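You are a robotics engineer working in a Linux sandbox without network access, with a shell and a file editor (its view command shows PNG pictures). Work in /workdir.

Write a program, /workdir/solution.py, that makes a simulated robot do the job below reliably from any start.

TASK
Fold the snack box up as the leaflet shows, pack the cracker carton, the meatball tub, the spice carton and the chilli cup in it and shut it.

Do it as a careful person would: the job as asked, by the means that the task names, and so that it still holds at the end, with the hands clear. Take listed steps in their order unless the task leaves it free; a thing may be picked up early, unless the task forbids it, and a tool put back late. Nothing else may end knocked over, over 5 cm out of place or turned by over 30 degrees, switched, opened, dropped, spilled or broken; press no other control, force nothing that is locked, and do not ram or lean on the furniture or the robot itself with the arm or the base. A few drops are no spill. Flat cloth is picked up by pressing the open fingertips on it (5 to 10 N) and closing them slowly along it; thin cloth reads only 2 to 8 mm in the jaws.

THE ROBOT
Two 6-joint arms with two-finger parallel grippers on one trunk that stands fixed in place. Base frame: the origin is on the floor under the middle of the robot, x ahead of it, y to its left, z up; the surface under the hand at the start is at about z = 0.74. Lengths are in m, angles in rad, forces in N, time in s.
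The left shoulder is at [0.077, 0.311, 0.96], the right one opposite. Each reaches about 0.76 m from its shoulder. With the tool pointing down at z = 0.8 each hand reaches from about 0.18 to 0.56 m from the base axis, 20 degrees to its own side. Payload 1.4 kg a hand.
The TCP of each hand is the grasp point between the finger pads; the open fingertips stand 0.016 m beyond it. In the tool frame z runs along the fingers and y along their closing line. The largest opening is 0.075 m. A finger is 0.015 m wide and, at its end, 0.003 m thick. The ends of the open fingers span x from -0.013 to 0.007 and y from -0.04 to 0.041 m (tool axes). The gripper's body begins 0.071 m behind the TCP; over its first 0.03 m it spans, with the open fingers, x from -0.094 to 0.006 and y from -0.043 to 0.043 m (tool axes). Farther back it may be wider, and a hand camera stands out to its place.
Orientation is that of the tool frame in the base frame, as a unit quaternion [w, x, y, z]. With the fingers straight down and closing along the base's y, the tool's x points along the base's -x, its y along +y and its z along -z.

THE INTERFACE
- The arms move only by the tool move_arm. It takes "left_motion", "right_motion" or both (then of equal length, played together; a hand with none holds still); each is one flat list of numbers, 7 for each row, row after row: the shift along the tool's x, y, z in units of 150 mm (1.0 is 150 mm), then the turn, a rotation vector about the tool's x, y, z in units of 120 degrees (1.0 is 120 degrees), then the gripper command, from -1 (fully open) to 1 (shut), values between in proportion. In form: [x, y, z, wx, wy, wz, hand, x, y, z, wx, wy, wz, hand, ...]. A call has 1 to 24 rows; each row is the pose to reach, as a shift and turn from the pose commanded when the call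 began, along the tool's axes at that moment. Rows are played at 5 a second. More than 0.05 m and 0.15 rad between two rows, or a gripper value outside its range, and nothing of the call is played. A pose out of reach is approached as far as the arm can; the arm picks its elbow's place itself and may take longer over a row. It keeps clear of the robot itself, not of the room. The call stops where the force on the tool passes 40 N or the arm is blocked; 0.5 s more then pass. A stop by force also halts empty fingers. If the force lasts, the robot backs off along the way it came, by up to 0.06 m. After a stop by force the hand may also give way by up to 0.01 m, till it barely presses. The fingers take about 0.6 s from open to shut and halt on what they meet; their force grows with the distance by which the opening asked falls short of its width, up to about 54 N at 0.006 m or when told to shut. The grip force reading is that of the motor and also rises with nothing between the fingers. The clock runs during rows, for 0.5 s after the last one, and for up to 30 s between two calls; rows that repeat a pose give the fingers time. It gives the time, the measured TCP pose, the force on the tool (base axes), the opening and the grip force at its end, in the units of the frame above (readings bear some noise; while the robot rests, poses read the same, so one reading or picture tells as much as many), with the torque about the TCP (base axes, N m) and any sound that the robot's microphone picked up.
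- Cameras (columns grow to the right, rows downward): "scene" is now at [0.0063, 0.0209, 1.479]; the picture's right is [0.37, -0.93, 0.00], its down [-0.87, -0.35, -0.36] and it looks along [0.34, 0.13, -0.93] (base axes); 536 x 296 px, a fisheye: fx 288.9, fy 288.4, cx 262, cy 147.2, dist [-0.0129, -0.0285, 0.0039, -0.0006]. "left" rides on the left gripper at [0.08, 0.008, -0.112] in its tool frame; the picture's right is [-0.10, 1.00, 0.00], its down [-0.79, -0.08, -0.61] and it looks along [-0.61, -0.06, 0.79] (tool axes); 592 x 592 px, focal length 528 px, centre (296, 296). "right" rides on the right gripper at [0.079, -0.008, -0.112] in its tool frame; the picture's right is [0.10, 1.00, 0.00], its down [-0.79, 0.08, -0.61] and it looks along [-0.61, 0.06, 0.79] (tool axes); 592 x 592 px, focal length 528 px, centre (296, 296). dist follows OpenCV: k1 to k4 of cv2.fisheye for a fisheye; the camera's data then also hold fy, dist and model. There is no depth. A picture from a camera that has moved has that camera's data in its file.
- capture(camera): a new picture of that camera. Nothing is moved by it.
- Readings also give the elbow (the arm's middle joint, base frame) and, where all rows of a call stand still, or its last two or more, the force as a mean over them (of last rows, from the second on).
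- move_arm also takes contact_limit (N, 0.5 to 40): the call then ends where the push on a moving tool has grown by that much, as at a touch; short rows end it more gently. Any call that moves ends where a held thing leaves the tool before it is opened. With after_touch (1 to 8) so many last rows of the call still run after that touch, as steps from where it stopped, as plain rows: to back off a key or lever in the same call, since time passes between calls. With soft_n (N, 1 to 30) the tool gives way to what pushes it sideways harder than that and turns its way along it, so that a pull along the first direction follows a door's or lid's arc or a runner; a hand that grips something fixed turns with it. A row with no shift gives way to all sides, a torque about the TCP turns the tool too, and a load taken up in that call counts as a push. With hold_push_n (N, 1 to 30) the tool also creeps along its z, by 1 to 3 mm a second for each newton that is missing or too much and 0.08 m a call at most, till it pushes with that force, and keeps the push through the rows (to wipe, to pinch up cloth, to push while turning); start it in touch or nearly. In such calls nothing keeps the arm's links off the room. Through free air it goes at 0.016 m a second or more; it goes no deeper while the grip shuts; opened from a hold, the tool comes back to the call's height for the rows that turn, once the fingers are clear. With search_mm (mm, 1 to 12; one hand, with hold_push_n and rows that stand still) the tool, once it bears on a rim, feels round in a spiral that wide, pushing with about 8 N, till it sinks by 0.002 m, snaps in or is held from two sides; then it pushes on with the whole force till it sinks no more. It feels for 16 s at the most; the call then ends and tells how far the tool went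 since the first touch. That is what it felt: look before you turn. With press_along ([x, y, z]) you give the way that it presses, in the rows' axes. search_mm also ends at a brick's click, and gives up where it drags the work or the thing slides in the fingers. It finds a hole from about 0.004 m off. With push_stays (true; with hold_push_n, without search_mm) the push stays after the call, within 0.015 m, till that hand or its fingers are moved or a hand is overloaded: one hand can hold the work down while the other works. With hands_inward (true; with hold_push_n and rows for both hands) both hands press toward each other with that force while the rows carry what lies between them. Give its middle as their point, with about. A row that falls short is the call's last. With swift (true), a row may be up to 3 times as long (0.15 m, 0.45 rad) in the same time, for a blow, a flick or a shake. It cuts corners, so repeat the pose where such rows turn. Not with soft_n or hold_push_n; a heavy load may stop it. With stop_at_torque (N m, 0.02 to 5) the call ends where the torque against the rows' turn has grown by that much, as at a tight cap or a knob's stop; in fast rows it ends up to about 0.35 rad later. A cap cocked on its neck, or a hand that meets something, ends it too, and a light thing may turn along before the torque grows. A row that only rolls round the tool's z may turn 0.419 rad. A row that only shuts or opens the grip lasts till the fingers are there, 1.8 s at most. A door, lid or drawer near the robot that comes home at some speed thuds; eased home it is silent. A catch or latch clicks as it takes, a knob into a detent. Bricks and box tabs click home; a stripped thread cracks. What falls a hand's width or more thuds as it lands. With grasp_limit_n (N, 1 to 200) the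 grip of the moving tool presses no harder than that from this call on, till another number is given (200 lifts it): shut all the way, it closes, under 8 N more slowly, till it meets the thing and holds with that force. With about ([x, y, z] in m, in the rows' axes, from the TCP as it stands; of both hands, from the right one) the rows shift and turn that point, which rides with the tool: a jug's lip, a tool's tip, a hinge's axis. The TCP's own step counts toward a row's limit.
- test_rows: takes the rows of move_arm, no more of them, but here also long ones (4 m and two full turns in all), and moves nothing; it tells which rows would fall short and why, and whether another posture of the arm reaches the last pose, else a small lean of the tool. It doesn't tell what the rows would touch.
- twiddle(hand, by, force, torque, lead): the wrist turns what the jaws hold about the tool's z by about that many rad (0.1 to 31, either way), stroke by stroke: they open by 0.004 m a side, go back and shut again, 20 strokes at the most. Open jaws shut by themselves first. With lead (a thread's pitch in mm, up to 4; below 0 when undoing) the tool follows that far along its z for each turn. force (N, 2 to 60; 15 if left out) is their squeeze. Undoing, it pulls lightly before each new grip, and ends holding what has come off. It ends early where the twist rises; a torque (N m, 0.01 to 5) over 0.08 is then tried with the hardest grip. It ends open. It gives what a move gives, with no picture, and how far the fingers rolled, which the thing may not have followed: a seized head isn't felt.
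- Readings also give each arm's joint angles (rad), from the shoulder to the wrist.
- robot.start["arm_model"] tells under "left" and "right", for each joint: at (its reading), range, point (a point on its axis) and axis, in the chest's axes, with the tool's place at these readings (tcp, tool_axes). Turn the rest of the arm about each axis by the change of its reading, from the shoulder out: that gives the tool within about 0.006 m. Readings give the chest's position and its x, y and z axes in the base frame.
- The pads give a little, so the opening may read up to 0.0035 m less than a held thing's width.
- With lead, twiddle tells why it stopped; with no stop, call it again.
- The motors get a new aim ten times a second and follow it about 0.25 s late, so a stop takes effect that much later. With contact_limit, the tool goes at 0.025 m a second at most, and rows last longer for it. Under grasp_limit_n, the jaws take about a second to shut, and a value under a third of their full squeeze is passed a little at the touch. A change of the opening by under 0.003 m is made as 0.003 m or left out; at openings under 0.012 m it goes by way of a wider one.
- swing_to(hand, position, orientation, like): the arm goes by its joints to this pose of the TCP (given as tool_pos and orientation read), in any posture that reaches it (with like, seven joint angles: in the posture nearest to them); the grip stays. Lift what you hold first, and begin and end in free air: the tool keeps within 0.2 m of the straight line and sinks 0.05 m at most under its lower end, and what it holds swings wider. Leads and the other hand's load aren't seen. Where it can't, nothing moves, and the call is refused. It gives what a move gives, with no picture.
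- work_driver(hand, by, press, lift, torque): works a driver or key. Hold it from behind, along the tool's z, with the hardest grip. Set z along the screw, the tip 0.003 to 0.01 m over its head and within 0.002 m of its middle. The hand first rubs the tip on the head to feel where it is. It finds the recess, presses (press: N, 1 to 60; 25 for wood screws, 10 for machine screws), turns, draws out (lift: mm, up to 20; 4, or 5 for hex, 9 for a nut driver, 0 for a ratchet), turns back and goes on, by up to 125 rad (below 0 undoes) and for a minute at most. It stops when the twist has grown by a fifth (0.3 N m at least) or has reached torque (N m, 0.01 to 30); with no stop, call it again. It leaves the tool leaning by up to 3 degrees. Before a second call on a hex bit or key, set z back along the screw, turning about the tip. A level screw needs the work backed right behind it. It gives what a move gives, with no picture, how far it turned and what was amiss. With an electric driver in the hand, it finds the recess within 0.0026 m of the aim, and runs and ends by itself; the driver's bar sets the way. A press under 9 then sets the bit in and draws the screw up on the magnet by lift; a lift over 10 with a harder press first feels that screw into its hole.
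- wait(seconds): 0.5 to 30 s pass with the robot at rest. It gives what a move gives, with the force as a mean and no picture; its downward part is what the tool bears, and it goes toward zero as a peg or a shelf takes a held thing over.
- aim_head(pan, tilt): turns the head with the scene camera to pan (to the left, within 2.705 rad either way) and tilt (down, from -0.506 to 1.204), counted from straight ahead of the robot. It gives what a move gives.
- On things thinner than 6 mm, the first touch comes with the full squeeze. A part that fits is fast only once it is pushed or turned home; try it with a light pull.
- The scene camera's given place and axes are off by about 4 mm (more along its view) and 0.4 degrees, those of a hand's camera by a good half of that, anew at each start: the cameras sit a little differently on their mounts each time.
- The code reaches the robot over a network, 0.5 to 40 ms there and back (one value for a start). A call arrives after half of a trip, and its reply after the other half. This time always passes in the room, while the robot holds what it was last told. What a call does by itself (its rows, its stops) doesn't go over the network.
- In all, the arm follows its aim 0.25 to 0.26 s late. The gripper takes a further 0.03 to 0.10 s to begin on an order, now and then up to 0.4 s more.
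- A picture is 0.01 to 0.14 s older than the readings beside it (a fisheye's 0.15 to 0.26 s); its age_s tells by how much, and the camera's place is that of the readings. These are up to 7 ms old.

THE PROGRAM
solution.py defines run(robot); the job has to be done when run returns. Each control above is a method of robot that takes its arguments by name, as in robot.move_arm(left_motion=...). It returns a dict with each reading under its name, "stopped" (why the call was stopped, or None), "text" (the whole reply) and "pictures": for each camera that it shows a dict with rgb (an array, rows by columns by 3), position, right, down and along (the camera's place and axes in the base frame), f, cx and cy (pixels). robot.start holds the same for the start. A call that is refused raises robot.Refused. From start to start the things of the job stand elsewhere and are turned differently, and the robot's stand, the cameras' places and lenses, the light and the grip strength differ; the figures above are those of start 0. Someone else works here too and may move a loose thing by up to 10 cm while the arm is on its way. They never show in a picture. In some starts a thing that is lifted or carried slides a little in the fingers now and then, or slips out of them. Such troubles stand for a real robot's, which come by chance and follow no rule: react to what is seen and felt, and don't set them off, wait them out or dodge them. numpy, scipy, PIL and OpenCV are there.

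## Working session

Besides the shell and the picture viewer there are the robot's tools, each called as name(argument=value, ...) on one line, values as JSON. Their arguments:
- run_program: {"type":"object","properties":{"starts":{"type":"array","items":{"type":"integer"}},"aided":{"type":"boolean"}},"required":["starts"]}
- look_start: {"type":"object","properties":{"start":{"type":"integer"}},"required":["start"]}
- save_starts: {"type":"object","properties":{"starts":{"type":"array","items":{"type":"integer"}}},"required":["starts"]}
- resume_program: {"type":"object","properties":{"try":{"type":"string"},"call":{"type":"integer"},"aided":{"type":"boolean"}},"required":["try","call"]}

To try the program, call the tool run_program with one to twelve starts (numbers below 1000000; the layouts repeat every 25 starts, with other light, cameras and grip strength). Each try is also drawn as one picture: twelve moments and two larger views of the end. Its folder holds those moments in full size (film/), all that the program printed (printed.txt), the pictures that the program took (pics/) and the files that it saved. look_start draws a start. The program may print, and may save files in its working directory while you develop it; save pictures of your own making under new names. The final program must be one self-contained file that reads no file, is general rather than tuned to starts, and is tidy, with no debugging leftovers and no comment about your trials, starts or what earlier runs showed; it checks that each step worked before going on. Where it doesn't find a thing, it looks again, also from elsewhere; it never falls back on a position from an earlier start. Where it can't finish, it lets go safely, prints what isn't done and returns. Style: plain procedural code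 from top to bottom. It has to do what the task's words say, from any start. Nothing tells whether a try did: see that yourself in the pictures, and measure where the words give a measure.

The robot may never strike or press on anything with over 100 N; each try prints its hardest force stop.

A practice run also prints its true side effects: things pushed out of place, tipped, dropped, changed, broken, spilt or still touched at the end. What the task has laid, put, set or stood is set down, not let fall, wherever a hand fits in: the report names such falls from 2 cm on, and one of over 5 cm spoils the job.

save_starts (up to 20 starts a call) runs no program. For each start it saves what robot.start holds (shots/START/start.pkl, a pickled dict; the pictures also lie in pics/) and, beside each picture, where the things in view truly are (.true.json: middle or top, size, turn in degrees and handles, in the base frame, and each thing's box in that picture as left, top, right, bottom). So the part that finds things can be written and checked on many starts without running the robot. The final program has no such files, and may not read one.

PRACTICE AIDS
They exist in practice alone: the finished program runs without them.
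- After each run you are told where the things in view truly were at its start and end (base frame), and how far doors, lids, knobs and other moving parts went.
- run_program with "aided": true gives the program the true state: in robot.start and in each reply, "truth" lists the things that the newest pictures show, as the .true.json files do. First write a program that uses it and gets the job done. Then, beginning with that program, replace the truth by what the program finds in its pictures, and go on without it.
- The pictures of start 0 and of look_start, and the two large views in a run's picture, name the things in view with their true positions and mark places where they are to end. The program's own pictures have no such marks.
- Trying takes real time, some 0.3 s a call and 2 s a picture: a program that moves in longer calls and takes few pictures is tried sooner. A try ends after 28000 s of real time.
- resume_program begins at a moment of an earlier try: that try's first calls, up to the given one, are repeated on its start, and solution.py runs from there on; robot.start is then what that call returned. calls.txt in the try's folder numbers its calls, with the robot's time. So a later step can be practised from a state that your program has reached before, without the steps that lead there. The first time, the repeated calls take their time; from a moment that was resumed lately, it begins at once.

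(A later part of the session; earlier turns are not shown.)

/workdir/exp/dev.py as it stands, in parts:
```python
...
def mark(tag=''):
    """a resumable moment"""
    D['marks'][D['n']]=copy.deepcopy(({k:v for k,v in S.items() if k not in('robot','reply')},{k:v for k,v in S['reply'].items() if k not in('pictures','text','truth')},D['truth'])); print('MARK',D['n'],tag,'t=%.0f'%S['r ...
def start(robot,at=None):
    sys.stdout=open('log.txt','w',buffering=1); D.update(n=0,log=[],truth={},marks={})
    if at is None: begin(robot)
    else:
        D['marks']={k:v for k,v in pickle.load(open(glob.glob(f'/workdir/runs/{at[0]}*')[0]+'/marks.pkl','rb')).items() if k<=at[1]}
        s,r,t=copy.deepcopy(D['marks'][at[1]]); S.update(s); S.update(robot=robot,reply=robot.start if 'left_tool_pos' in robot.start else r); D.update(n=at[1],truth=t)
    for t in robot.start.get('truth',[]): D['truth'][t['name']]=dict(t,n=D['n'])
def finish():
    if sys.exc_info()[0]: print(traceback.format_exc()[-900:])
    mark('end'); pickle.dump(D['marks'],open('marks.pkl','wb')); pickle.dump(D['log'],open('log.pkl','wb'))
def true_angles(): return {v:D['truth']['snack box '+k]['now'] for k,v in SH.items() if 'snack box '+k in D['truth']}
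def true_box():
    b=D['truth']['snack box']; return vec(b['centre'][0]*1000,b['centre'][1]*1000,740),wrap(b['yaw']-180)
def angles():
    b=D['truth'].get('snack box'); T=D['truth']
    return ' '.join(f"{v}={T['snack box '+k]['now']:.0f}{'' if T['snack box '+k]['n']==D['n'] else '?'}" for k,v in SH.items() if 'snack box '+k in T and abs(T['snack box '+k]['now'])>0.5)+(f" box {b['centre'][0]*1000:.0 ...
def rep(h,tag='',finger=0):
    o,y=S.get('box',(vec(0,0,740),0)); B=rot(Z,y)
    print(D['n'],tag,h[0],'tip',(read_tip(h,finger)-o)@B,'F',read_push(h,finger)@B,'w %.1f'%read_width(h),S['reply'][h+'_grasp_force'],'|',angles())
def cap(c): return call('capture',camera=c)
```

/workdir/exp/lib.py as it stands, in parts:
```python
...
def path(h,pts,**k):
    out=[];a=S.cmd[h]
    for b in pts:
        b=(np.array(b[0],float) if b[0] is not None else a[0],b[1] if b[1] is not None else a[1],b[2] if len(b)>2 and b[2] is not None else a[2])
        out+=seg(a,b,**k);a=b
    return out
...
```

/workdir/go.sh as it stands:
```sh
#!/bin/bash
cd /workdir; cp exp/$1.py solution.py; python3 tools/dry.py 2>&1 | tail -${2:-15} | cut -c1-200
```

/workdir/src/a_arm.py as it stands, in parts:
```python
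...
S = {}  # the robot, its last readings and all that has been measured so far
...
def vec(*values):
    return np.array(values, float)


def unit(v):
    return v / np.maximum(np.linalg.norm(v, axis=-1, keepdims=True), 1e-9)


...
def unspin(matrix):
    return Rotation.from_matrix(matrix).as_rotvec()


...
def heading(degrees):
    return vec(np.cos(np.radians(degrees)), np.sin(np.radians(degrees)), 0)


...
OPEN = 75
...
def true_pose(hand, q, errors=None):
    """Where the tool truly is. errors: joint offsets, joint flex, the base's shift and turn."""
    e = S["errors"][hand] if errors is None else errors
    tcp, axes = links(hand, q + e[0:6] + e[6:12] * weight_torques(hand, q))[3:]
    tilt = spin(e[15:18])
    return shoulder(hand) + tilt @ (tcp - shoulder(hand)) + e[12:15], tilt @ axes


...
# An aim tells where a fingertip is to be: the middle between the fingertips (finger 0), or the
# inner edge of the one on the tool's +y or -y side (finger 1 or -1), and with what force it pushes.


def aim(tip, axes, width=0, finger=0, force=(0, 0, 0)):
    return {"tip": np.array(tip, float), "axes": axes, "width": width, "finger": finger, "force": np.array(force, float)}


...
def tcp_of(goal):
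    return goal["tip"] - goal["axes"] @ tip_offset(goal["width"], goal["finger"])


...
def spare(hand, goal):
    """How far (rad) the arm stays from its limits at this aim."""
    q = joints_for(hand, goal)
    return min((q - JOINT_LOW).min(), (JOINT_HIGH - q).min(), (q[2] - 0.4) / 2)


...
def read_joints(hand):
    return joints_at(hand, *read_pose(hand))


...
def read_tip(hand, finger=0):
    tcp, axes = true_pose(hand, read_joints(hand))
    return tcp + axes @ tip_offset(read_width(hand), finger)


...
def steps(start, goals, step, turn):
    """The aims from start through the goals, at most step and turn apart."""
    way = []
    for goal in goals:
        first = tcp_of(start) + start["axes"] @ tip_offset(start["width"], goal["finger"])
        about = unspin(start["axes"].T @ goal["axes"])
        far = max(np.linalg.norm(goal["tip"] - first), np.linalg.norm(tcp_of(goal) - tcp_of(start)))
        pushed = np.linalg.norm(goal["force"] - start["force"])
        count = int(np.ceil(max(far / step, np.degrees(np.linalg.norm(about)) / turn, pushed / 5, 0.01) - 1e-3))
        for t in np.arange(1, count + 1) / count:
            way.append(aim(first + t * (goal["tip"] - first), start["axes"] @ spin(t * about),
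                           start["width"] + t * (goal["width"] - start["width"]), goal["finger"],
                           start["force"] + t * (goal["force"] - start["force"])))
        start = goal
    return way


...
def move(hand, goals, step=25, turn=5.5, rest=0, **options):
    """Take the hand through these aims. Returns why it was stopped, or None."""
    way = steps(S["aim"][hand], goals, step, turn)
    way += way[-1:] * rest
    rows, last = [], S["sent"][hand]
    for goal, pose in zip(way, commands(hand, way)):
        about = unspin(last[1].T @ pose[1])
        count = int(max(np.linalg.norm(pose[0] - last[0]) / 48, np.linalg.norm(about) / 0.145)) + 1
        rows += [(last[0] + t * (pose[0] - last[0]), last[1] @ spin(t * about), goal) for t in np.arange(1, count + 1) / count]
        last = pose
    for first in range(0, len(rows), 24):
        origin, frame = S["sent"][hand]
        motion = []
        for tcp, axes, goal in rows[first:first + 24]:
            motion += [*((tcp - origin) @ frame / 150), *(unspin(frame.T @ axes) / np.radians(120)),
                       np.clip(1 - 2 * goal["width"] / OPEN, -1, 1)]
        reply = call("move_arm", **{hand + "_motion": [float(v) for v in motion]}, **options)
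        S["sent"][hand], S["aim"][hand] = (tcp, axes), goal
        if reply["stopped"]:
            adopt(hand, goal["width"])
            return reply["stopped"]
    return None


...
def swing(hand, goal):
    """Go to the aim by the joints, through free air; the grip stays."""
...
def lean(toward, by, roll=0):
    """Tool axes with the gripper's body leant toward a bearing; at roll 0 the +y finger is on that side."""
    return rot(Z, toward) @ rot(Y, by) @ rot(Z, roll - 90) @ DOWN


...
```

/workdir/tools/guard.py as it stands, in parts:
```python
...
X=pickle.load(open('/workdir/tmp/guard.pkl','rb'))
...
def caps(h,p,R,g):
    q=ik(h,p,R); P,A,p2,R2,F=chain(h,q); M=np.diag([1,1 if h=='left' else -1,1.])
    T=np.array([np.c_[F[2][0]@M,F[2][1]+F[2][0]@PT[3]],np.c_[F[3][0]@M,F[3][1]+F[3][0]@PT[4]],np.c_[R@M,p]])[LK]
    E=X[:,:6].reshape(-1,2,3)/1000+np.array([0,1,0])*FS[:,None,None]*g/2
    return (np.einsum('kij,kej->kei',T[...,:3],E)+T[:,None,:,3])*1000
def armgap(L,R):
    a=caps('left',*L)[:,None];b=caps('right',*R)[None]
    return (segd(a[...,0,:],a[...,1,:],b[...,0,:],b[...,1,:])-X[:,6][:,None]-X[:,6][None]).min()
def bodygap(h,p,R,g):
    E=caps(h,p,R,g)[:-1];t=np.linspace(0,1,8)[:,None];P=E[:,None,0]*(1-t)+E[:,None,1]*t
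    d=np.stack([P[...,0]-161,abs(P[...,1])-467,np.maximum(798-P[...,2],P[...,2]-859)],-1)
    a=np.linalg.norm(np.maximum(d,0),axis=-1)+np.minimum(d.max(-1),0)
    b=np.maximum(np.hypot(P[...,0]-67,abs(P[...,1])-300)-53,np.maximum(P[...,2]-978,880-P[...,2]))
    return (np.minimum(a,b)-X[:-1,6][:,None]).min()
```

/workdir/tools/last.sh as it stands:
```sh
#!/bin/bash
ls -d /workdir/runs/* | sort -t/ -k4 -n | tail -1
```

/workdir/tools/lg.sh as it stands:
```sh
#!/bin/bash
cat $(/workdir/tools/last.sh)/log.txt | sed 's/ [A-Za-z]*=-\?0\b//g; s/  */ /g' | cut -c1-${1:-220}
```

```bash
cd /workdir; cat $(tools/last.sh)/log.txt | cut -c1-140
```

```text
MARK 3 parked t=4
r 0 0 err [-1.2  0.  -1.3] moved   4.54   1.65   9.80 -17.63  16.57   4.28 lag  0.22  0.59  0.25 -0.35  0.52  0.36
r 0 1 err [-0.9 -0.2 -0.3] moved   0.10   0.05  -0.35   0.47   0.29   0.17 lag  0.12 -0.64 -0.30 -0.18  0.22 -0.06
r 0 2 err [ 0.1 -0.4  0.1] moved  -0.18  -0.16   0.20  -0.49  -0.31  -0.28 lag -0.10 -0.60  0.40 -0.33 -0.37 -0.33
r 1 0 err [-0.5  0.   1.2] moved  -9.24  -5.38  -2.27   6.64 -32.21  -2.29 lag -0.28 -0.30 -0.49  0.28 -0.56 -0.19
r 1 1 err [ 1.4  0.4 -0.7] moved  -0.17   0.67  -0.08  -0.60  -0.43   0.31 lag -0.11  0.33 -0.41 -0.02 -0.13  0.30
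r 1 2 err [-0.9  0.7  0.1] moved   0.32  -0.38  -0.04   0.76   0.55  -0.12 lag -0.03 -0.59  0.19  0.12  0.22 -0.15
r 2 0 err [-0.6  1.  -1.2] moved  -0.03   1.40  -3.90  -1.21  23.25   7.54 lag  0.09  0.52 -0.48 -0.52  0.49  0.18
r 2 1 err [ 0.4 -0.7  0.4] moved  -0.11  -0.16  -0.04  -0.20   0.22  -0.43 lag -0.21 -0.63 -0.44 -0.33  0.27 -0.18
r 2 2 err [-0.4  0.9 -0.3] moved   0.01   0.11  -0.15   0.44  -0.32   0.61 lag -0.22 -0.31 -0.18  0.02 -0.31  0.01
r 3 0 err [-0.7  0.8  0.6] moved   8.91  -3.68  12.85  -3.69   4.61   4.61 lag  0.02 -0.43  0.42 -0.66  0.40  0.31
r 3 1 err [-1.3 -0.4 -1.5] moved  -0.25   0.45   0.04  -0.16  -0.07  -0.20 lag -0.13  0.42  0.02 -0.50  0.18 -0.03
r 3 2 err [1.4 0.8 0.7] moved   0.25  -0.16  -0.25  -0.12   0.20   0.51 lag  0.02 -0.72 -0.27 -0.38  0.16  0.00
r 4 0 err [-1.  -0.5 -1.5] moved -10.15   0.08 -14.80  16.65 -28.39 -55.68 lag -0.16  0.42 -0.44  0.29 -0.56 -0.41
r 4 1 err [0.6 1.1 0.6] moved   0.28  -0.25  -0.10  -0.16  -0.03  -0.05 lag -0.22 -0.63 -0.20 -0.45 -0.53 -0.36
r 4 2 err [0.3 0.1 0.6] moved  -0.31  -0.09   0.13  -0.06  -0.27  -0.13 lag -0.13 -0.18  0.43 -0.39 -0.26  0.01
r 5 0 err [-0.7  1.   0.1] moved   0.76   8.51   3.65 -12.16   8.34  35.17 lag -0.06  0.91  0.15 -0.24  0.30  0.14
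r 5 1 err [-2.5  0.9 -1.8] moved  -0.28   0.64  -0.48   0.87  -0.57  -0.55 lag -0.13  0.27 -0.27 -0.21 -0.03 -0.11
r 5 2 err [-0.6  0.9 -0.6] moved   0.36  -0.32   0.19  -0.59   0.72   0.46 lag -0.09 -0.71  0.44 -0.53  0.15  0.23
r 6 0 err [-1.6 -0.4 -0.2] moved  13.03 -10.99  -0.57  10.15  14.94  31.01 lag  0.21 -0.25 -0.88  0.55  0.41  0.37
r 6 1 err [-1.7  0.1 -0.9] moved   0.08   0.48  -0.43   0.44   0.01   0.09 lag  0.13  0.57 -0.45  0.10  0.10  0.11
r 6 2 err [ 0.3 -0.4  0.8] moved  -0.32  -0.21  -0.03  -0.38  -0.42  -0.58 lag  0.04 -0.51 -0.42 -0.42  0.16  0.06
r 7 0 err [-1.   0.1 -1.1] moved -11.06  11.19  -5.03   2.23 -15.50 -58.13 lag -0.30  0.57 -0.57  0.44 -0.58 -0.28
r 7 1 err [-0.8  0.6  0.3] moved  -0.13  -0.07  -0.25   0.31  -0.33   0.30 lag -0.17 -0.66 -0.33  0.05 -0.24  0.13
r 7 2 err [ 0.3 -1.5  0. ] moved  -0.01  -0.04   0.15  -0.41   0.51  -0.60 lag  0.02 -0.62  0.42 -0.36  0.15  0.02
l 0 0 err [-0.7 -0.4  0.1] moved   1.02 -22.35  30.44 -19.51  -8.33 -38.99 lag -0.31 -0.55  0.35 -0.38 -0.40 -0.29
l 0 1 err [-0.9  0.3 -0.9] moved  -0.06   0.06   0.12  -0.08   0.06   0.26 lag -0.25  0.68 -0.67  0.18 -0.12  0.08
l 0 2 err [-0.8  0.2 -1.3] moved   0.04   0.29  -0.39   0.50  -0.03  -0.49 lag -0.29  0.39 -0.29  0.11 -0.13 -0.06
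l 1 0 err [-0.9  0.2 -0.7] moved   7.42  27.97 -38.13  23.65  16.84  37.22 lag  0.04  0.60 -0.53  0.41  0.18  0.10
l 1 1 err [-0.3 -0.1  0.5] moved  -0.26   0.03  -0.36   0.29  -0.66  -0.50 lag -0.10 -0.28 -0.17 -0.15 -0.06 -0.19
l 1 2 err [ 0.3 -1.1 -0.3] moved   0.20  -0.04   0.35  -0.69   0.58   0.42 lag  0.09 -0.68  0.38 -0.09  0.26  0.18
l 2 0 err [-0.2  0.8 -1.9] moved  -5.53  -1.20   7.59  -8.82  -6.20  19.75 lag -0.04 -0.88  0.40 -0.43 -0.19  0.27
l 2 1 err [ 0.2  0.5 -1. ] moved   0.19  -0.19   0.13  -0.23   0.38  -0.53 lag  0.18 -0.69 -0.37 -0.09  0.33  0.02
l 2 2 err [-1.1  0.3 -0.8] moved   0.00  -0.09   0.07   0.14  -0.21   0.56 lag  0.03 -0.60 -0.70  0.56 -0.24  0.24
l 3 0 err [ 0.3  0.9 -0.2] moved -11.19 -16.35  21.90  -8.50 -16.89 -20.96 lag -0.06 -0.59  0.32 -0.34 -0.42 -0.28
l 3 1 err [-0.7 -0.2  0.1] moved   0.16   0.07  -0.18   0.25  -0.08   0.27 lag  0.18  0.47 -0.40  0.11 -0.13  0.15
l 3 2 err [ 0.2  0.9 -0.4] moved  -0.05   0.06  -0.01   0.02   0.23  -0.59 lag  0.12  0.28  0.30 -0.61  0.34  0.04
l 4 0 err [ 0.1  0.3 -0.8] moved  -0.83   0.03  -1.38  -1.77   8.05  21.62 lag -0.22  0.59 -0.56 -0.10  0.24  0.12
l 4 1 err [ 0.2  0.4 -0.1] moved  -0.16  -0.02  -0.14   0.18  -0.48  -0.64 lag -0.06 -0.43 -0.43  0.44 -0.18 -0.04
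l 4 2 err [-0.6 -0.7 -0.6] moved   0.33   0.10  -0.05   0.04   0.46   0.58 lag  0.01 -0.78 -0.05  0.33  0.26  0.18
l 5 0 err [-0.3  0.9 -0.2] moved   2.98  14.11 -25.19  12.10   3.34  -6.09 lag  0.31  0.83 -0.79  0.65  0.57 -0.38
l 5 1 err [-0.6  0.6 -0.2] moved   0.06  -0.01   0.01  -0.01   0.03   0.05 lag  0.25  0.84 -0.81  0.65  0.54 -0.33
l 5 2 err [-0.6  0.6 -0.1] moved   0.00  -0.01  -0.02   0.02   0.00   0.00 lag  0.25  0.85 -0.79  0.63  0.54 -0.43
l 6 0 err [-0.7  1.3 -1.9] moved   3.46  -5.12   6.75   8.34   9.63  24.34 lag  0.25 -0.81  0.29  0.42  0.43  0.49
l 6 1 err [-1.3  1.7 -0.7] moved   0.09  -0.08  -0.19   0.46   0.22   0.19 lag  0.16 -0.73 -0.42 -0.22  0.08  0.30
l 6 2 err [ 0.7 -0.3 -0.2] moved  -0.11  -0.07   0.08  -0.76  -0.39  -0.35 lag  0.05 -0.66 -0.17 -0.17 -0.30  0.06
l 7 0 err [1.3 0.8 0.1] moved  -6.83  -4.52  23.30 -36.91   0.55   2.38 lag -0.08 -0.65  0.39 -0.21 -0.21  0.10
l 7 1 err [-1.  -0.4 -0.7] moved   0.26  -0.01   0.10   0.10  -0.19  -0.39 lag  0.06 -0.64 -0.55  0.59 -0.46 -0.32
l 7 2 err [ 0.   1.2 -0.6] moved  -0.32   0.02  -0.07   0.11  -0.19  -0.01 lag -0.01 -0.48 -0.55  0.48 -0.28  0.19
MARK 55 end t=64
```

```bash
cd /workdir; cat > src/b_box.py <<'E'


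# ------------------------------------------------------------------ the box

BASE_X, BASE_Y = 91.5, 81.5
EAR_Y, WALL_Y, TOP_Y = 78.2, 130.6, 137.5
WING_X, FLAP_Y = 87.0, 284.0
TABLE = 740


def mirrored(half):
    return half + [(-x, y) for x, y in half[::-1]]


def panel_table():
    """name: parent, a point of its crease, the way it extends when flat, its outline in the flat blank."""
    table = {
        "base": (None, (0, 0), (0, 1), mirrored([(BASE_X, BASE_Y), (BASE_X, -BASE_Y)])),
        "front wall": ("base", (0, BASE_Y), (0, 1), mirrored([(92.9, WALL_Y), (92.9, BASE_Y)])),
        "wall top": ("front wall", (0, WALL_Y), (0, 1), mirrored([(88.5, TOP_Y), (88.9, WALL_Y)])),
        "inner wall": ("wall top", (0, TOP_Y), (0, 1), mirrored(
            [(34, 183.5), (35, 186.5), (67.5, 186.5), (68.5, 183.5), (85.7, 183.5), (88.5, TOP_Y)])),
        "back wall": ("base", (0, -BASE_Y), (0, -1), mirrored([(BASE_X, -BASE_Y), (BASE_X, -WALL_Y)])),
        "lid": ("back wall", (0, -WALL_Y), (0, -1), mirrored([(WING_X, -WALL_Y), (WING_X, -FLAP_Y)])),
        "flap": ("lid", (0, -FLAP_Y), (0, -1), mirrored([(82.1, -FLAP_Y), (70.4, -324.7)])),
    }
    for end, s in ENDS.items():
        for name, parent, crease, out, outline in (
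                (" side", "base", (BASE_X, 0), (1, 0),
                 [(BASE_X, EAR_Y), (140.4, EAR_Y), (140.4, -EAR_Y), (BASE_X, -EAR_Y)]),
                (" front ear", end + " side", (0, EAR_Y), (0, 1),
                 [(94.7, EAR_Y), (94.7, 137.3), (128.4, 137.3), (138.5, 117.1), (138.4, EAR_Y)]),
                (" back ear", end + " side", (0, -EAR_Y), (0, -1),
                 [(138.4, -EAR_Y), (138.5, -115), (128.4, -135.1), (94.6, -135.1), (94.6, -EAR_Y)]),
                (" wing", "lid", (WING_X, 0), (1, 0),
                 [(WING_X, -137.1), (99.3, -141), (110.3, -152), (119.3, -165.6), (127.8, -182.5), (127.8, -261.5),
                  (WING_X, -277.5)])):
            table[end + name] = (parent, (s * crease[0], crease[1]), (s * out[0], out[1]),
                                 [(s * x, y) for x, y in outline[::s]])
    return table


ENDS = {"far": 1, "near": -1}
PANELS = panel_table()
CREASES = list(PANELS)[1:]


def panel_frames(angles):
    """For each panel, the turn and shift that take the flat blank's points to their place in the box frame."""
    frames = {"base": (np.eye(3), np.zeros(3))}
    for name in CREASES:
        parent, crease, out, _ = PANELS[name]
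        turn, shift = frames[parent]
        fold, pivot = rot(np.cross([*out, 0], Z), angles[name]), vec(*crease, 1)
        frames[name] = turn @ fold, shift + turn @ (pivot - fold @ pivot)
    return frames


def on_panel(name, point, changes=None):
    """Box-frame place of a point of the flat blank, as the box stands or with some angles changed."""
    turn, shift = panel_frames({**S["angles"], **(changes or {})})[name]
    return turn @ np.array(point, float) + shift


def from_box(point):
    origin, yaw = S["box"]
    return origin + rot(Z, yaw) @ np.array(point, float)


def to_box(point):
    origin, yaw = S["box"]
    return (point - origin) @ rot(Z, yaw)


def at(tip, axes, width=0, finger=0, force=(0, 0, 0)):
    """An aim given in the box frame."""
    turn = rot(Z, S["box"][1])
    return aim(from_box(tip), turn @ axes, width, finger, turn @ np.array(force, float))


def tilted(x, y, closing):
    """Tool axes leant toward +x and +y by these angles, the +y finger lying toward the bearing closing."""
    z = -unit(vec(np.tan(np.radians(x)), np.tan(np.radians(y)), 1))
    across = unit(np.cross(heading(closing), z))
    return np.c_[across, np.cross(z, across), z]
E
cat > tools/pl.py <<'E'
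"""planning helpers"""
import sys; sys.path[:0]=['/workdir/exp','/workdir/tools']
from dev import *
import guard as G
S.update(errors={h:np.zeros(24) for h in HANDS},box=(vec(390,-240,740),0),angles={n:0 for n in CREASES})
def gp(g): return tcp_of(g)/1000,g['axes'],g['width']/1000
def gap(l,r):
    try: return G.armgap(gp(l),gp(r))
    except TypeError: return -99
def body(h,g):
    try: return G.bodygap(h,*gp(g))
    except TypeError: return -99
def low(h,g):
    "lowest point of the hand's capsules other than fingers, above table"
    E=G.caps(h,*gp(g)); return (E[4:,:,2].min(1)-G.X[4:,6]).min()-740
def info(h,g): return '%5.2f b%3.0f z%3.0f'%(spare(h,g),body(h,g),low(h,g) if body(h,g)>-99 else -99)
E
cat > tools/t.py <<'E'
from pl import *
print(G.X.round(0))
for x in(0,-40):
  for ly in(30,20,10,0,-10):
    print(x,ly,*[f'| {lx} '+info('left',at([x,70,15],tilted(lx,ly,c),15,-1 if c==90 else 1)) for c in(90,) for lx in(0,-15,-25,-35,-45)])
    print(x,ly,*[f'| {lx} '+info('left',at([x,70,15],tilted(lx,ly,c),15,-1 if c==90 else 1)) for c in(-90,) for lx in(0,-15,-25,-35,-45)])
E
python3 tools/t.py
```

```text
[[  12.    7.   47.  -24.    1.  -60.    0.]
 [  10.   -5.   16.  -42.  -34.  -72.    1.]
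 [  -0.    4.   -7. -105.   21.  -58.    1.]
 [   3.   11.    8. -101.  -28.  -59.    1.]
 [   1.  -67.  -66.  -35.   78.  -87.    1.]
 [ -83.  -51.  -88.  -89.   51.  -80.    1.]
 [ -36.  -16. -127.  -57.   13. -128.    1.]
 [  95.   -2. -129.   79.    9.  -94.    5.]
 [ -14.  -22. -104.   99.   27. -135.    2.]
 [   3.   -3.  -16.    8.   -6.   78.   24.]
 [ -65.   -2.    6.  -61.    5.   -9.   47.]
 [ -25.   32.   38.  -21.   -5.   74.   26.]
 [-238.  -92.  -26.  -24.  -40.  -35.  -17.]]
0 30 | 0  0.30 b128 z 61 | -15  0.46 b100 z 70 | -25  0.54 b 85 z 58 | -35  0.59 b 73 z 40 | -45  0.63 b 66 z 21
0 30 | 0 -0.10 b124 z 49 | -15 -0.14 b105 z 49 | -25 -0.18 b 76 z 38 | -35 -0.23 b 47 z 23 | -45 -0.29 b 21 z  8
0 20 | 0  0.07 b130 z 82 | -15  0.34 b 97 z 84 | -25  0.44 b 81 z 66 | -35  0.51 b 68 z 47 | -45  0.56 b 60 z 26
0 20 | 0 -0.10 b124 z 66 | -15 -0.11 b107 z 66 | -25 -0.13 b 85 z 52 | -35 -0.16 b 53 z 34 | -45 -0.20 b 23 z 16
0 10 | 0 -0.08 b-99 z-99 | -15  0.15 b 95 z 91 | -25  0.31 b 77 z 72 | -35  0.40 b 63 z 52 | -45  0.47 b 55 z 30
0 10 | 0 -0.09 b124 z 83 | -15 -0.06 b107 z 81 | -25 -0.06 b 86 z 63 | -35 -0.07 b 59 z 44 | -45 -0.10 b 28 z 22
0 0 | 0 -0.08 b-99 z-99 | -15 -0.08 b-99 z-99 | -25  0.05 b 73 z 76 | -35  0.25 b 59 z 55 | -45  0.36 b 51 z 32
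0 0 | 0 -0.08 b-99 z-99 | -15 -0.01 b108 z 83 | -25  0.02 b 86 z 63 | -35  0.02 b 58 z 41 | -45  0.01 b 33 z 19
0 -10 | 0 -0.08 b-99 z-99 | -15 -0.08 b-99 z-99 | -25 -0.08 b-99 z-99 | -35 -0.08 b-99 z-99 | -45  0.18 b 48 z 33
0 -10 | 0 -0.08 b-99 z-99 | -15 -0.08 b-99 z-99 | -25  0.01 b 87 z 56 | -35  0.13 b 58 z 35 | -45  0.13 b 38 z 14
-40 30 | 0  0.43 b 88 z 61 | -15  0.55 b 60 z 70 | -25  0.61 b 45 z 58 | -35  0.66 b 33 z 40 | -45  0.69 b 28 z 21
-40 30 | 0 -0.03 b 84 z 49 | -15 -0.07 b 68 z 49 | -25 -0.12 b 47 z 38 | -35 -0.16 b 18 z 23 | -45 -0.22 b-10 z  8
-40 20 | 0  0.28 b 91 z 82 | -15  0.45 b 57 z 84 | -25  0.52 b 41 z 66 | -35  0.58 b 28 z 47 | -45  0.61 b 22 z 26
-40 20 | 0 -0.04 b 84 z 66 | -15 -0.04 b 67 z 66 | -25 -0.06 b 49 z 52 | -35 -0.08 b 23 z 34 | -45 -0.12 b -3 z 16
-40 10 | 0 -0.08 b-99 z-99 | -15  0.30 b 55 z 91 | -25  0.40 b 37 z 72 | -35  0.47 b 23 z 52 | -45  0.52 b 18 z 30
-40 10 | 0 -0.02 b 84 z 83 | -15  0.01 b 67 z 81 | -25  0.02 b 49 z 63 | -35  0.01 b 20 z 44 | -45 -0.01 b  0 z 22
-40 0 | 0 -0.08 b-99 z-99 | -15 -0.06 b 54 z 94 | -25  0.22 b 33 z 76 | -35  0.33 b 19 z 55 | -45  0.41 b 12 z 32
-40 0 | 0 -0.00 b 84 z 97 | -15  0.07 b 68 z 83 | -25  0.10 b 51 z 63 | -35  0.11 b 20 z 41 | -45  0.11 b -1 z 19
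-40 -10 | 0 -0.08 b-99 z-99 | -15 -0.08 b-99 z-99 | -25 -0.08 b-99 z-99 | -35  0.09 b 17 z 56 | -45  0.25 b  9 z 33
-40 -10 | 0 -0.08 b-99 z-99 | -15 -0.08 b-99 z-99 | -25  0.15 b 52 z 56 | -35  0.22 b 21 z 35 | -45  0.24 b -1 z 14
```

```bash
cd /workdir; cat exp/e8.py exp/e11.py; sed 's/ [A-Za-z]*=-\?0\b//g; s/  */ /g' runs/020_start4/log.txt | cut -c1-130 | tail -32
```

```text
import sys; sys.path.insert(0,'/workdir/exp')
from lib import *
def run(robot):
    begin(robot,('009_start4',4))
    try:
        S.o,S.B=boxframe()
        Rr=lean(-140,25,-90)
        for r in (0,90,180,-90): print(r,margin('right',*tipcmd('right',[0,-30,0],lean(-140,25,r),0)[:2]),margin('left',*tipcmd('left',[-50,186,0],lean(90,20,r),0)[:2]))
        Rr=lean(-140,25,90) if margin('right',*tipcmd('right',[0,-30,0],lean(-140,25,90),0)[:2])>0 else Rr
        swing('right',*tipcmd('right',[0,-30,60],Rr,0)[:2])
        tg('right',[0,-30,15],Rr,0); tg('right',[0,-30,0],Rr,0,F=(0,0,-20),n=6); rep('right')
        roll=0 if margin('left',*tipcmd('left',[-50,186,0],lean(90,20,0),0)[:2])>0.1 else 180; sd=1 if roll==0 else -1
        g=0.075
        swing('left',*tipcmd('left',[-50,200,70],lean(90,20,roll),g,sd)[:2]); cap('scene'); cap('left')
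        for t,N in ((20,5),(20,10),(10,8),(30,8)):
            R=lean(90,t,roll)
            tg('left',[-50,200,20],R,g,sd); tg('left',[-50,200,2],R,g,sd,F=(0,0,-3),n=4); rep('left','down',sd)
            tg('left',[-50,186,2],R,g,sd,F=(0,-N,-1),n=5); rep('left','push',sd)
            for a in (4,8,12,18,25):
                c,s=np.cos(np.radians(a)),np.sin(np.radians(a))
                tg('left',[-50,81.5+104.5*c,2+104.5*s],R,g,sd,F=(0,-N*c,1),n=1); rep('left',a,sd)
                if a>=8 and now('FW')<1: break
            tg('left',[-50,205,45],R,g,sd); rep('left','rest',sd)
            if now('FW')>5: break
        cap('scene')
    finally: end()
import sys; sys.path.insert(0,'/workdir/exp')
from lib import *
def run(robot):
    begin(robot,('023_start4',88))
    try:
        S.o,S.B=boxframe(); h='right'
        roll=bestroll(h,[[72,-30,2]],0,-10,(0,180))
        R=lean(0,-5,roll); g=0
        e=lambda a,r=49.7:np.array([91.5+r*np.cos(np.radians(a)),-10,1+r*np.sin(np.radians(a))])
        pt=lambda a:e(a,39)+[3*np.sin(np.radians(a)),0,1]
        for amax in (140,160,180):
            S.dq[h]*=0
            sv(h,[135,-10,70],R,g);sv(h,[130,-10,36],R,g)
            for a in range(70,amax+1,10):
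                sv(h,pt(a),R,g,step=0.01,it=1 if a<amax else 3); 
                if a>=amax-20 or amax==140: rep(h,a)
            if amax==180: cap('scene')
            for a in range(amax,50,-10):
                sv(h,pt(a),R,g,step=0.006,gain=1)
                if amax==180: rep(h,a)
            S.dq[h]*=0; sv(h,[135,-10,70],R,g); rep(h,'rest')
    finally: end()
9 (10, 16, 4, 1) r tip [ 79.6 -26.1 -0.8] err [14.6 0.1 42.9] F [1.9, 0.9, 15.6] w 61.5 5.9 | box [0.393, -0.187, 0.741] -180.0 t0
 4 out [138.4 2.9] in [79.7 -0.6] w 58.8 7.5 Fz 15.8 Sf 6.9
 hold 6.9 0.0588 6.9 hold 6.9 0.0588 6.8 hold 6.9 0.0587 7.1 hold 6.9 0.0587 7.2 hold 6.9 0.0587 7.0 hold 6.9 0.0587 7.0 hold 6.9 
 rest 0.2
27 (10, 16, 15, 2) r tip [ 81. -26.7 -0.5] err [14.7 -0.1 43.2] F [3.0, 1.1, 14.8] w 61.1 7.7 | box [0.392, -0.187, 0.741] -180.0 
 15 out [130.3 11.9] in [78.1 -0.3] w 53.6 0.1 Fz 16.8 Sf 0.1
 rest 0.1
 rest 0.1
35 (10, 16, 24, 3) r tip [ 80.6 -27.4 -0.9] err [15. -1.1 42.4] F [1.8, 2.3, 15.2] w 61.2 9.1 | box [0.391, -0.188, 0.741] -180.0 
 24 out [127.8 19.7] in [76.3 -0.8] w 55.4 0.2 Fz 17.9 Sf 0.1
 rest 0.1
 rest 0.1
43 (15, 20, 32, 4) r tip [ 80. -27.9 -1.7] err [19.6 -2.3 51.9] F [-0.9, 1.1, 19.2] w 61.2 14.3 | box [0.389, -0.189, 0.741] 180.0
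 32 out [116.9 21.5] in [70.9 -3.7] w 52.5 0.0 Fz 21.1 Sf 5.6
 rest 5.6
 rest 5.6
51 (15, 20, 40, 5) r tip [ 80.2 -27.9 -1.8] err [19.1 -2.4 51. ] F [0.3, 0.7, 19.6] w 60.4 14.0 | Sf=6 box [0.385, -0.19, 0.741] 1
 40 out [113.9 27.4] in [71.9 -4.1] w 52.5 1.5 Fz 20.2 Sf 49.4
```

```bash
cd /workdir; grep -l "stroke\|hold" exp/e*.py; cat exp/e7.py
```

```text
exp/e2.py
exp/e4.py
exp/e5.py
exp/e9.py
import sys,re; sys.path.insert(0,'/workdir/exp')
from lib import *
def rows(h,pts,g):
    p0,R0,_=S.cmd[h]; out=[]
    for p,R in pts: out+=[*((np.array(p)-p0)@R0/0.15),*(rv(R0.T@R)/np.radians(120)),g]
    return [float(x) for x in out]
rng=np.random.default_rng(1)
def rr():
    a=rng.uniform(0,2*np.pi); t=np.radians(65*rng.uniform()**0.8)
    return ex(t*np.array([np.cos(a),np.sin(a),0]))@Rz(rng.uniform(-180,180))@DOWN
def jpath(h,p,R,n=4):
    q0=ik(h,*S.cmd[h][:2]);q1=ik(h,p,R)
    return [chain(h,q0+(q1-q0)*t)[2:4] for t in np.arange(1,n+1)/n]
def ok(h,a,b,R): return all(margin(h,a+(b-a)*t,R)>0.04 for t in np.linspace(0,1,6))
def run(robot):
    begin(robot,('009_start4',4)); D=[]; t0=time.time()
    try:
      for g in (-1.,1.):
        if g>0: play({h:[(*S.cmd[h][:2],0)]*5 for h in ('left','right')})
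        n=0;t0=time.time()
        while n<1800 and time.time()-t0<200:
            if n%4==3:
                h=rng.choice(['left','right']);s=1 if h=='left' else -1
                a=rng.uniform([0.3,-0.4,0.74],[0.45,0.4,0.9]);b=a+[-0.25,rng.uniform(-.1,.1),rng.uniform(-.03,.08)];R=rr()
                if margin(h,a,R)<0.04: continue
                k=[t for t in np.linspace(0,1,11) if margin(h,a+(b-a)*t,R)<0.04]
                if k: b=a+(b-a)*(k[0]-0.1)
                if np.linalg.norm(b-a)<0.05: continue
                r=robot.test_rows(**{h+'_motion':rows(h,jpath(h,a,R)+[(b,R)],g)}); D.append(dict(k='body',h=h,a=a,b=b,R=R,g=g,text=r['text']))
            else:
                h=rng.choice(['left','right']);o='left' if h=='right' else 'right';s=1 if h=='left' else -1
                p=rng.uniform([0.28,-0.15,0.76],[0.48,0.15,0.86]);Ro=rr()
                if margin(o,p,Ro)<0.04: continue
                for _ in range(30):
                    R=rr(); b=p+rng.normal(0,[.04,.02,.03]); a=b+[rng.uniform(-.1,.1),s*0.28,rng.uniform(-.02,.06)]
                    if ok(h,a,b,R): break
                else: continue
                r=robot.test_rows(**{h+'_motion':rows(h,jpath(h,a,R)+[(b,R)],g),o+'_motion':rows(o,jpath(o,p,Ro)+[(p,Ro)],g)}); D.append(dict(k='arm',h=h,a=a,b=b,R=R,p=p,Ro=Ro,g=g,text=r['text']))
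            n+=1
        print(n,time.time()-t0)
    finally:
        pickle.dump(D,open('guard.pkl','wb'))
```

```bash
cd /workdir; cat exp/e9.py; sed 's/ [A-Za-z]*=-\?0\b//g; s/  */ /g' runs/020_start4/log.txt | cut -c1-130 | tail -4
```

```text
import sys; sys.path.insert(0,'/workdir/exp')
from lib import *
def run(robot):
    begin(robot,('009_start4',4))
    try:
        S.o,S.B=boxframe(); first=True; h='right'
        roll=max((0,180),key=lambda r:margin(h,*tipcmd(h,[72,-30,2],lean(0,-10,r),0)[:2])); sd=-1 if roll==0 else 1
        R=lambda a: lean(0,-a,roll)
        for N,Fd,amax,n,hold in ((10,16,4,1,20),(10,16,15,2,0),(10,16,24,3,0),(15,20,32,4,0),(15,20,40,5,0),(15,20,40,5,0)):
            S.o,S.B=boxframe()
            g=0.075
            if first: swing(h,*tipcmd(h,[72,-30,60],R(-1),g,sd)[:2]); first=False
            tg(h,[76,-30,20],R(-1),g,sd,hold=1,grasp_limit_n=N)
            tg(h,[76,-30,-5],R(-1),g,sd,n=4); x0=tipnow(h,sd)[0]
            tg(h,[x0,-30,0],R(-1),g,sd,F=(0,0,-Fd),n=4); x0=tipnow(h,sd)[0]
            L=91.5+49.7*np.cos(np.radians(now('Sf')))-x0
            gg=(L-9)/1000
            go(h,g=gg,hold=2); rep(h,(N,Fd,amax,n),sd)
            w=S.r['right_gripper_width']; x0=tipnow(h,sd)[0]; x1=x0
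            if w<0.04: break
            play({h:[(*tc(h,[x0,-30,0],R(a),w+0.002,sd,F=(0,0,-Fd))[:2],gg) for a in np.linspace(-1,amax,n+1)[1:]]}); a=amax
            tn=tipnow(h,-sd);tf=tipnow(h,sd)
            print('   ',a,'out',tn[[0,2]].round(1),'in',tf[[0,2]].round(1),'w %.1f'%(S.r['right_gripper_width']*1000),S.r['right_grasp_force'],'Fz',S.r['right_wrist_force'][2],'Sf',now('Sf'))
            for k in range(hold//2): wait(2); print('   hold',now('Sf'),S.r['right_gripper_width'],S.r['right_grasp_force'],end='')
            go(h,g=0.075,hold=1)
            tg(h,[x0-2,-30,25],R(a),0.075,sd,n=3,hold=1); print('   rest',now('Sf'))
            wait(8); print('   rest',now('Sf'))
        cap('scene')
    finally: end()
 rest 5.6
 rest 5.6
51 (15, 20, 40, 5) r tip [ 80.2 -27.9 -1.8] err [19.1 -2.4 51. ] F [0.3, 0.7, 19.6] w 60.4 14.0 | Sf=6 box [0.385, -0.19, 0.741] 1
 40 out [113.9 27.4] in [71.9 -4.1] w 52.5 1.5 Fz 20.2 Sf 49.4
```

```bash
cd /workdir; python3 - <<'E'
s=open('src/a_arm.py').read()
s=s.replace('''def aim(tip, axes, width=0, finger=0, force=(0, 0, 0)):
    return {"tip": np.array(tip, float), "axes": axes, "width": width, "finger": finger, "force": np.array(force, float)}''','''def aim(tip, axes, width=0, finger=0, force=(0, 0, 0), squeeze=0):
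    return {"tip": vec(*tip), "axes": axes, "width": width, "finger": finger, "force": vec(*force), "squeeze": squeeze}''')
s=s.replace('''start["force"] + t * (goal["force"] - start["force"])))''','''start["force"] + t * (goal["force"] - start["force"]), goal["squeeze"]))''')
s=s.replace('''np.clip(1 - 2 * goal["width"] / OPEN, -1, 1)]''','''np.clip(1 - 2 * (goal["width"] - goal["squeeze"]) / OPEN, -1, 1)]''')
s=s.replace("and with what force it pushes.\n","and with what force it pushes.\n# The jaws are told to shut by squeeze beyond the width that they are expected to have.\n")
open('src/a_arm.py','w').write(s)
s=open('src/b_box.py').read()
s=s.replace('''def at(tip, axes, width=0, finger=0, force=(0, 0, 0)):''','''def at(tip, axes, width=0, finger=0, force=(0, 0, 0), squeeze=0):''').replace("turn @ np.array(force, float))","turn @ vec(*force), squeeze)")
open('src/b_box.py','w').write(s)
E
cat >> exp/dev.py <<'E'
NM={'Sn':'near side','Sf':'far side','Efn':'near front ear','Eff':'far front ear','Ebn':'near back ear','Ebf':'far back ear','FW':'front wall','WT':'wall top','IW':'inner wall','BW':'back wall','L':'lid','LF':'flap','Wn':'near wing','Wf':'far wing'}
def truth(pic=None):
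    "take box pose and angles from the newest truth"
    if pic: cap(pic)
    S['box']=true_box(); S.setdefault('angles',{n:0 for n in CREASES}); S['angles'].update({NM[k]:v for k,v in true_angles().items()})
PARK={'left':aim([250,500,980],lean(225,15,-90),75),'right':aim([200,-600,980],lean(115,15,-90),75)}
E
cat > exp/f2.py <<'E'
import sys; sys.path.insert(0,'/workdir/exp')
from dev import *
def drag(h,spot,to,yaw,N=8):
    ax=lean(180,5,-90); move(h,[at([*spot,25],ax,75),at([*spot,1],ax,75),at([*spot,2],ax,75,0,(0,0,-N))],step=12); rep(h,'pressed')
    a=at([*spot,2],ax,75,0,(0,0,-N)); S['box']=(vec(*to,740),yaw); b=at([*spot,2],ax,75,0,(0,0,-N))
    move(h,[b],step=10,turn=3); rep(h,'dragged'); print(np.degrees(unspin(true_pose(h,read_joints(h))[1]@b['axes'].T)))
    t=read_tip(h); ax=true_pose(h,read_joints(h))[1]; move(h,[aim([*t[:2],742],ax,75),aim([*t[:2],770],ax,75)]); rep(h,'up'); truth()
def run(robot):
    start(robot,('026',3)); h='right'
    try:
        truth('scene')
        swing(h,at([0,-20,60],lean(180,5,-90),75))
        drag(h,(0,-20),(390,-215),0); drag(h,(0,-20),(390,-215),-20); drag(h,(0,-20),(390,-215),0,4);  drag(h,(0,-20),(390,-240),0,5); mark('placed')
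    finally: finish()
E
./go.sh f2
```

```text
(no output)
```

resume_program(try="runs/026_start4", call=3, aided=true)

```text
start 4: the program ran to its end; ended at 23 s after 14 calls; force stops 0; side effects: none; picture: runs/027_start4/film.png
truly, at the start (base frame, m): snack box middle [0.392, -0.187, 0.741], turned -180.0 degrees; cracker carton middle [0.344, 0.103, 0.761], turned 144.0 degrees; snack box inside top [0.392, -0.189, 0.743], turned -180.0 degrees; meatball tub middle [0.513, 0.233, 0.762], turned 144.0 degrees; spice carton middle [0.437, 0.128, 0.76], turned 144.0 degrees; chilli cup middle [0.414, 0.225, 0.761], turned 144.0 degrees; snack box right front ear middle [0.275, -0.08, 0.741], turned to -0.0 degrees (shut 90.0, open 0.0); snack box right side middle [0.275, -0.187, 0.741], turned to 0.0 degrees (shut 90.0, open 0.0); goods board middle [0.426, 0.173, 0.746], turned 144.0 degrees; snack box front wall middle [0.391, -0.081, 0.741], turned to -0.0 degrees (shut 90.0, open 0.0); snack box wall top middle [0.391, -0.053, 0.741], turned to -0.0 degrees (shut 90.0, open 0.0); snack box inner wall middle [0.391, -0.025, 0.741], turned to -0.0 degrees (shut 90.0, open 0.0); snack box right back ear middle [0.276, -0.293, 0.741], turned to 0.0 degrees (shut 90.0, open 0.0); snack box back wall middle [0.392, -0.293, 0.741], turned to -0.0 degrees (shut 90.0, open 0.0); snack box left front ear middle [0.507, -0.079, 0.741], turned to -0.0 degrees (shut 90.0, open 0.0); snack box left side middle [0.508, -0.186, 0.741], turned to 0.0 degrees (shut 90.0, open 0.0)
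truly, at the end (base frame, m): snack box middle [0.39, -0.223, 0.742], turned -180.0 degrees; cracker carton middle [0.344, 0.103, 0.761], turned 144.0 degrees; snack box inside top [0.39, -0.224, 0.743], turned -180.0 degrees; meatball tub middle [0.513, 0.233, 0.762], turned 144.0 degrees; spice carton middle [0.437, 0.128, 0.76], turned 144.0 degrees; chilli cup middle [0.414, 0.225, 0.761], turned 144.0 degrees; snack box back wall middle [0.39, -0.329, 0.742], turned to 0.0 degrees (shut 90.0, open 0.0); snack box right side middle [0.274, -0.223, 0.742], turned to 0.0 degrees (shut 90.0, open 0.0); snack box left side middle [0.506, -0.222, 0.742], turned to 0.0 degrees (shut 90.0, open 0.0); snack box front wall middle [0.389, -0.116, 0.742], turned to 0.0 degrees (shut 90.0, open 0.0); snack box right back ear middle [0.274, -0.329, 0.742], turned to 0.0 degrees (shut 90.0, open 0.0); snack box left back ear middle [0.506, -0.328, 0.742], turned to 0.0 degrees (shut 90.0, open 0.0); snack box wall top middle [0.389, -0.088, 0.742], turned to 0.0 degrees (shut 90.0, open 0.0); snack box right front ear middle [0.273, -0.116, 0.742], turned to 0.0 degrees (shut 90.0, open 0.0); snack box left front ear middle [0.505, -0.115, 0.742], turned to 0.0 degrees (shut 90.0, open 0.0); snack box lid middle [0.391, -0.43, 0.742], turned to -0.0 degrees (shut 90.0, open 0.0)
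truly, parts that move: snack box right front ear turns from 90 (shut) to 0 (open) degrees: -0 at the start, -0 to -0 on the way, 0 at the end; snack box right side turns from 90 (shut) to 0 (open) degrees: 0 at the start, 0 to 0 on the way, 0 at the end; snack box front wall turns from 90 (shut) to 0 (open) degrees: -0 at the start, -0 to -0 on the way, 0 at the end; snack box wall top turns from 90 (shut) to 0 (open) degrees: -0 at the start, -0 to -0 on the way, 0 at the end; snack box inner wall turns from 90 (shut) to 0 (open) degrees: -0 at the start, -0 to -0 on the way, -0 at the end; snack box right back ear turns from 90 (shut) to 0 (open) degrees: 0 at the start, 0 to 0 on the way, 0 at the end; snack box back wall turns from 90 (shut) to 0 (open) degrees: -0 at the start, -0 to -0 on the way, 0 at the end; snack box left front ear turns from 90 (shut) to 0 (open) degrees: -0 at the start, -0 to -0 on the way, 0 at the end
```

```bash
cd /workdir; tools/lg.sh
```

```text
6 pressed r tip [ -0.7 -19.6 2.4] F [-0.1 -0.3 -5.9] w 75.0 0.0 | box 392 -187 0 y0 t0
7 dragged r tip [ 1.2 -5.9 3.8] F [ 0.2 -2. -7.5] w 74.5 0.0 | box 391 -197 0 y0 t0
[ 2.8 -0.6 0.3]
8 up r tip [ 0.3 -3.9 30.4] F [0.1 0. 2. ] w 75.0 0.0 | box 391 -197 1 y0 t0
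9 pressed r tip [ -0.4 -19.8 2.5] F [-0.3 -0.3 -5.4] w 74.8 0.1 | box 391 -197 0 y0 t0
10 dragged r tip [11.3 -8.8 4.1] F [-0.5 -1.4 -7.2] w 74.8 0.0 | box 390 -199 0 y0 t0
[ 1.2 -3.1 0.1]
11 up r tip [ 9.9 -7.9 30.8] F [-0.1 0. 2.2] w 75.0 0.0 | box 390 -199 1 y0 t0
12 pressed r tip [ -0.5 -19.1 3.4] F [-0.1 0.3 -2.8] w 75.0 0.0 | box 389 -199 0 y0 t0
13 dragged r tip [ 0.1 -13. 3.7] F [ 0.3 -0.7 -4.4] w 74.8 0.0 | box 389 -205 0 y0 t0
[ 1.2 -0.2 0.1]
14 up r tip [ -1. -12.2 29.5] F [-0.2 -0.2 3.7] w 75.0 0.1 | box 389 -205 1 y0 t0
15 pressed r tip [ -0.1 -20.2 2.9] F [-0.3 -0.2 -2.7] w 74.8 0.1 | box 389 -205 0 y0 t0
16 dragged r tip [-0.1 -8.9 4.1] F [ 0.3 -1.7 -5. ] w 74.8 0.0 | box 390 -222 0 y0 t0
[ 2.3 -0.4 0.3]
17 up r tip [-1.4 -9.4 29.8] F [-0.1 -0.1 3.6] w 75.0 0.1 | box 390 -223 1 y0 t0
MARK 17 placed t=24
MARK 17 end t=24
```

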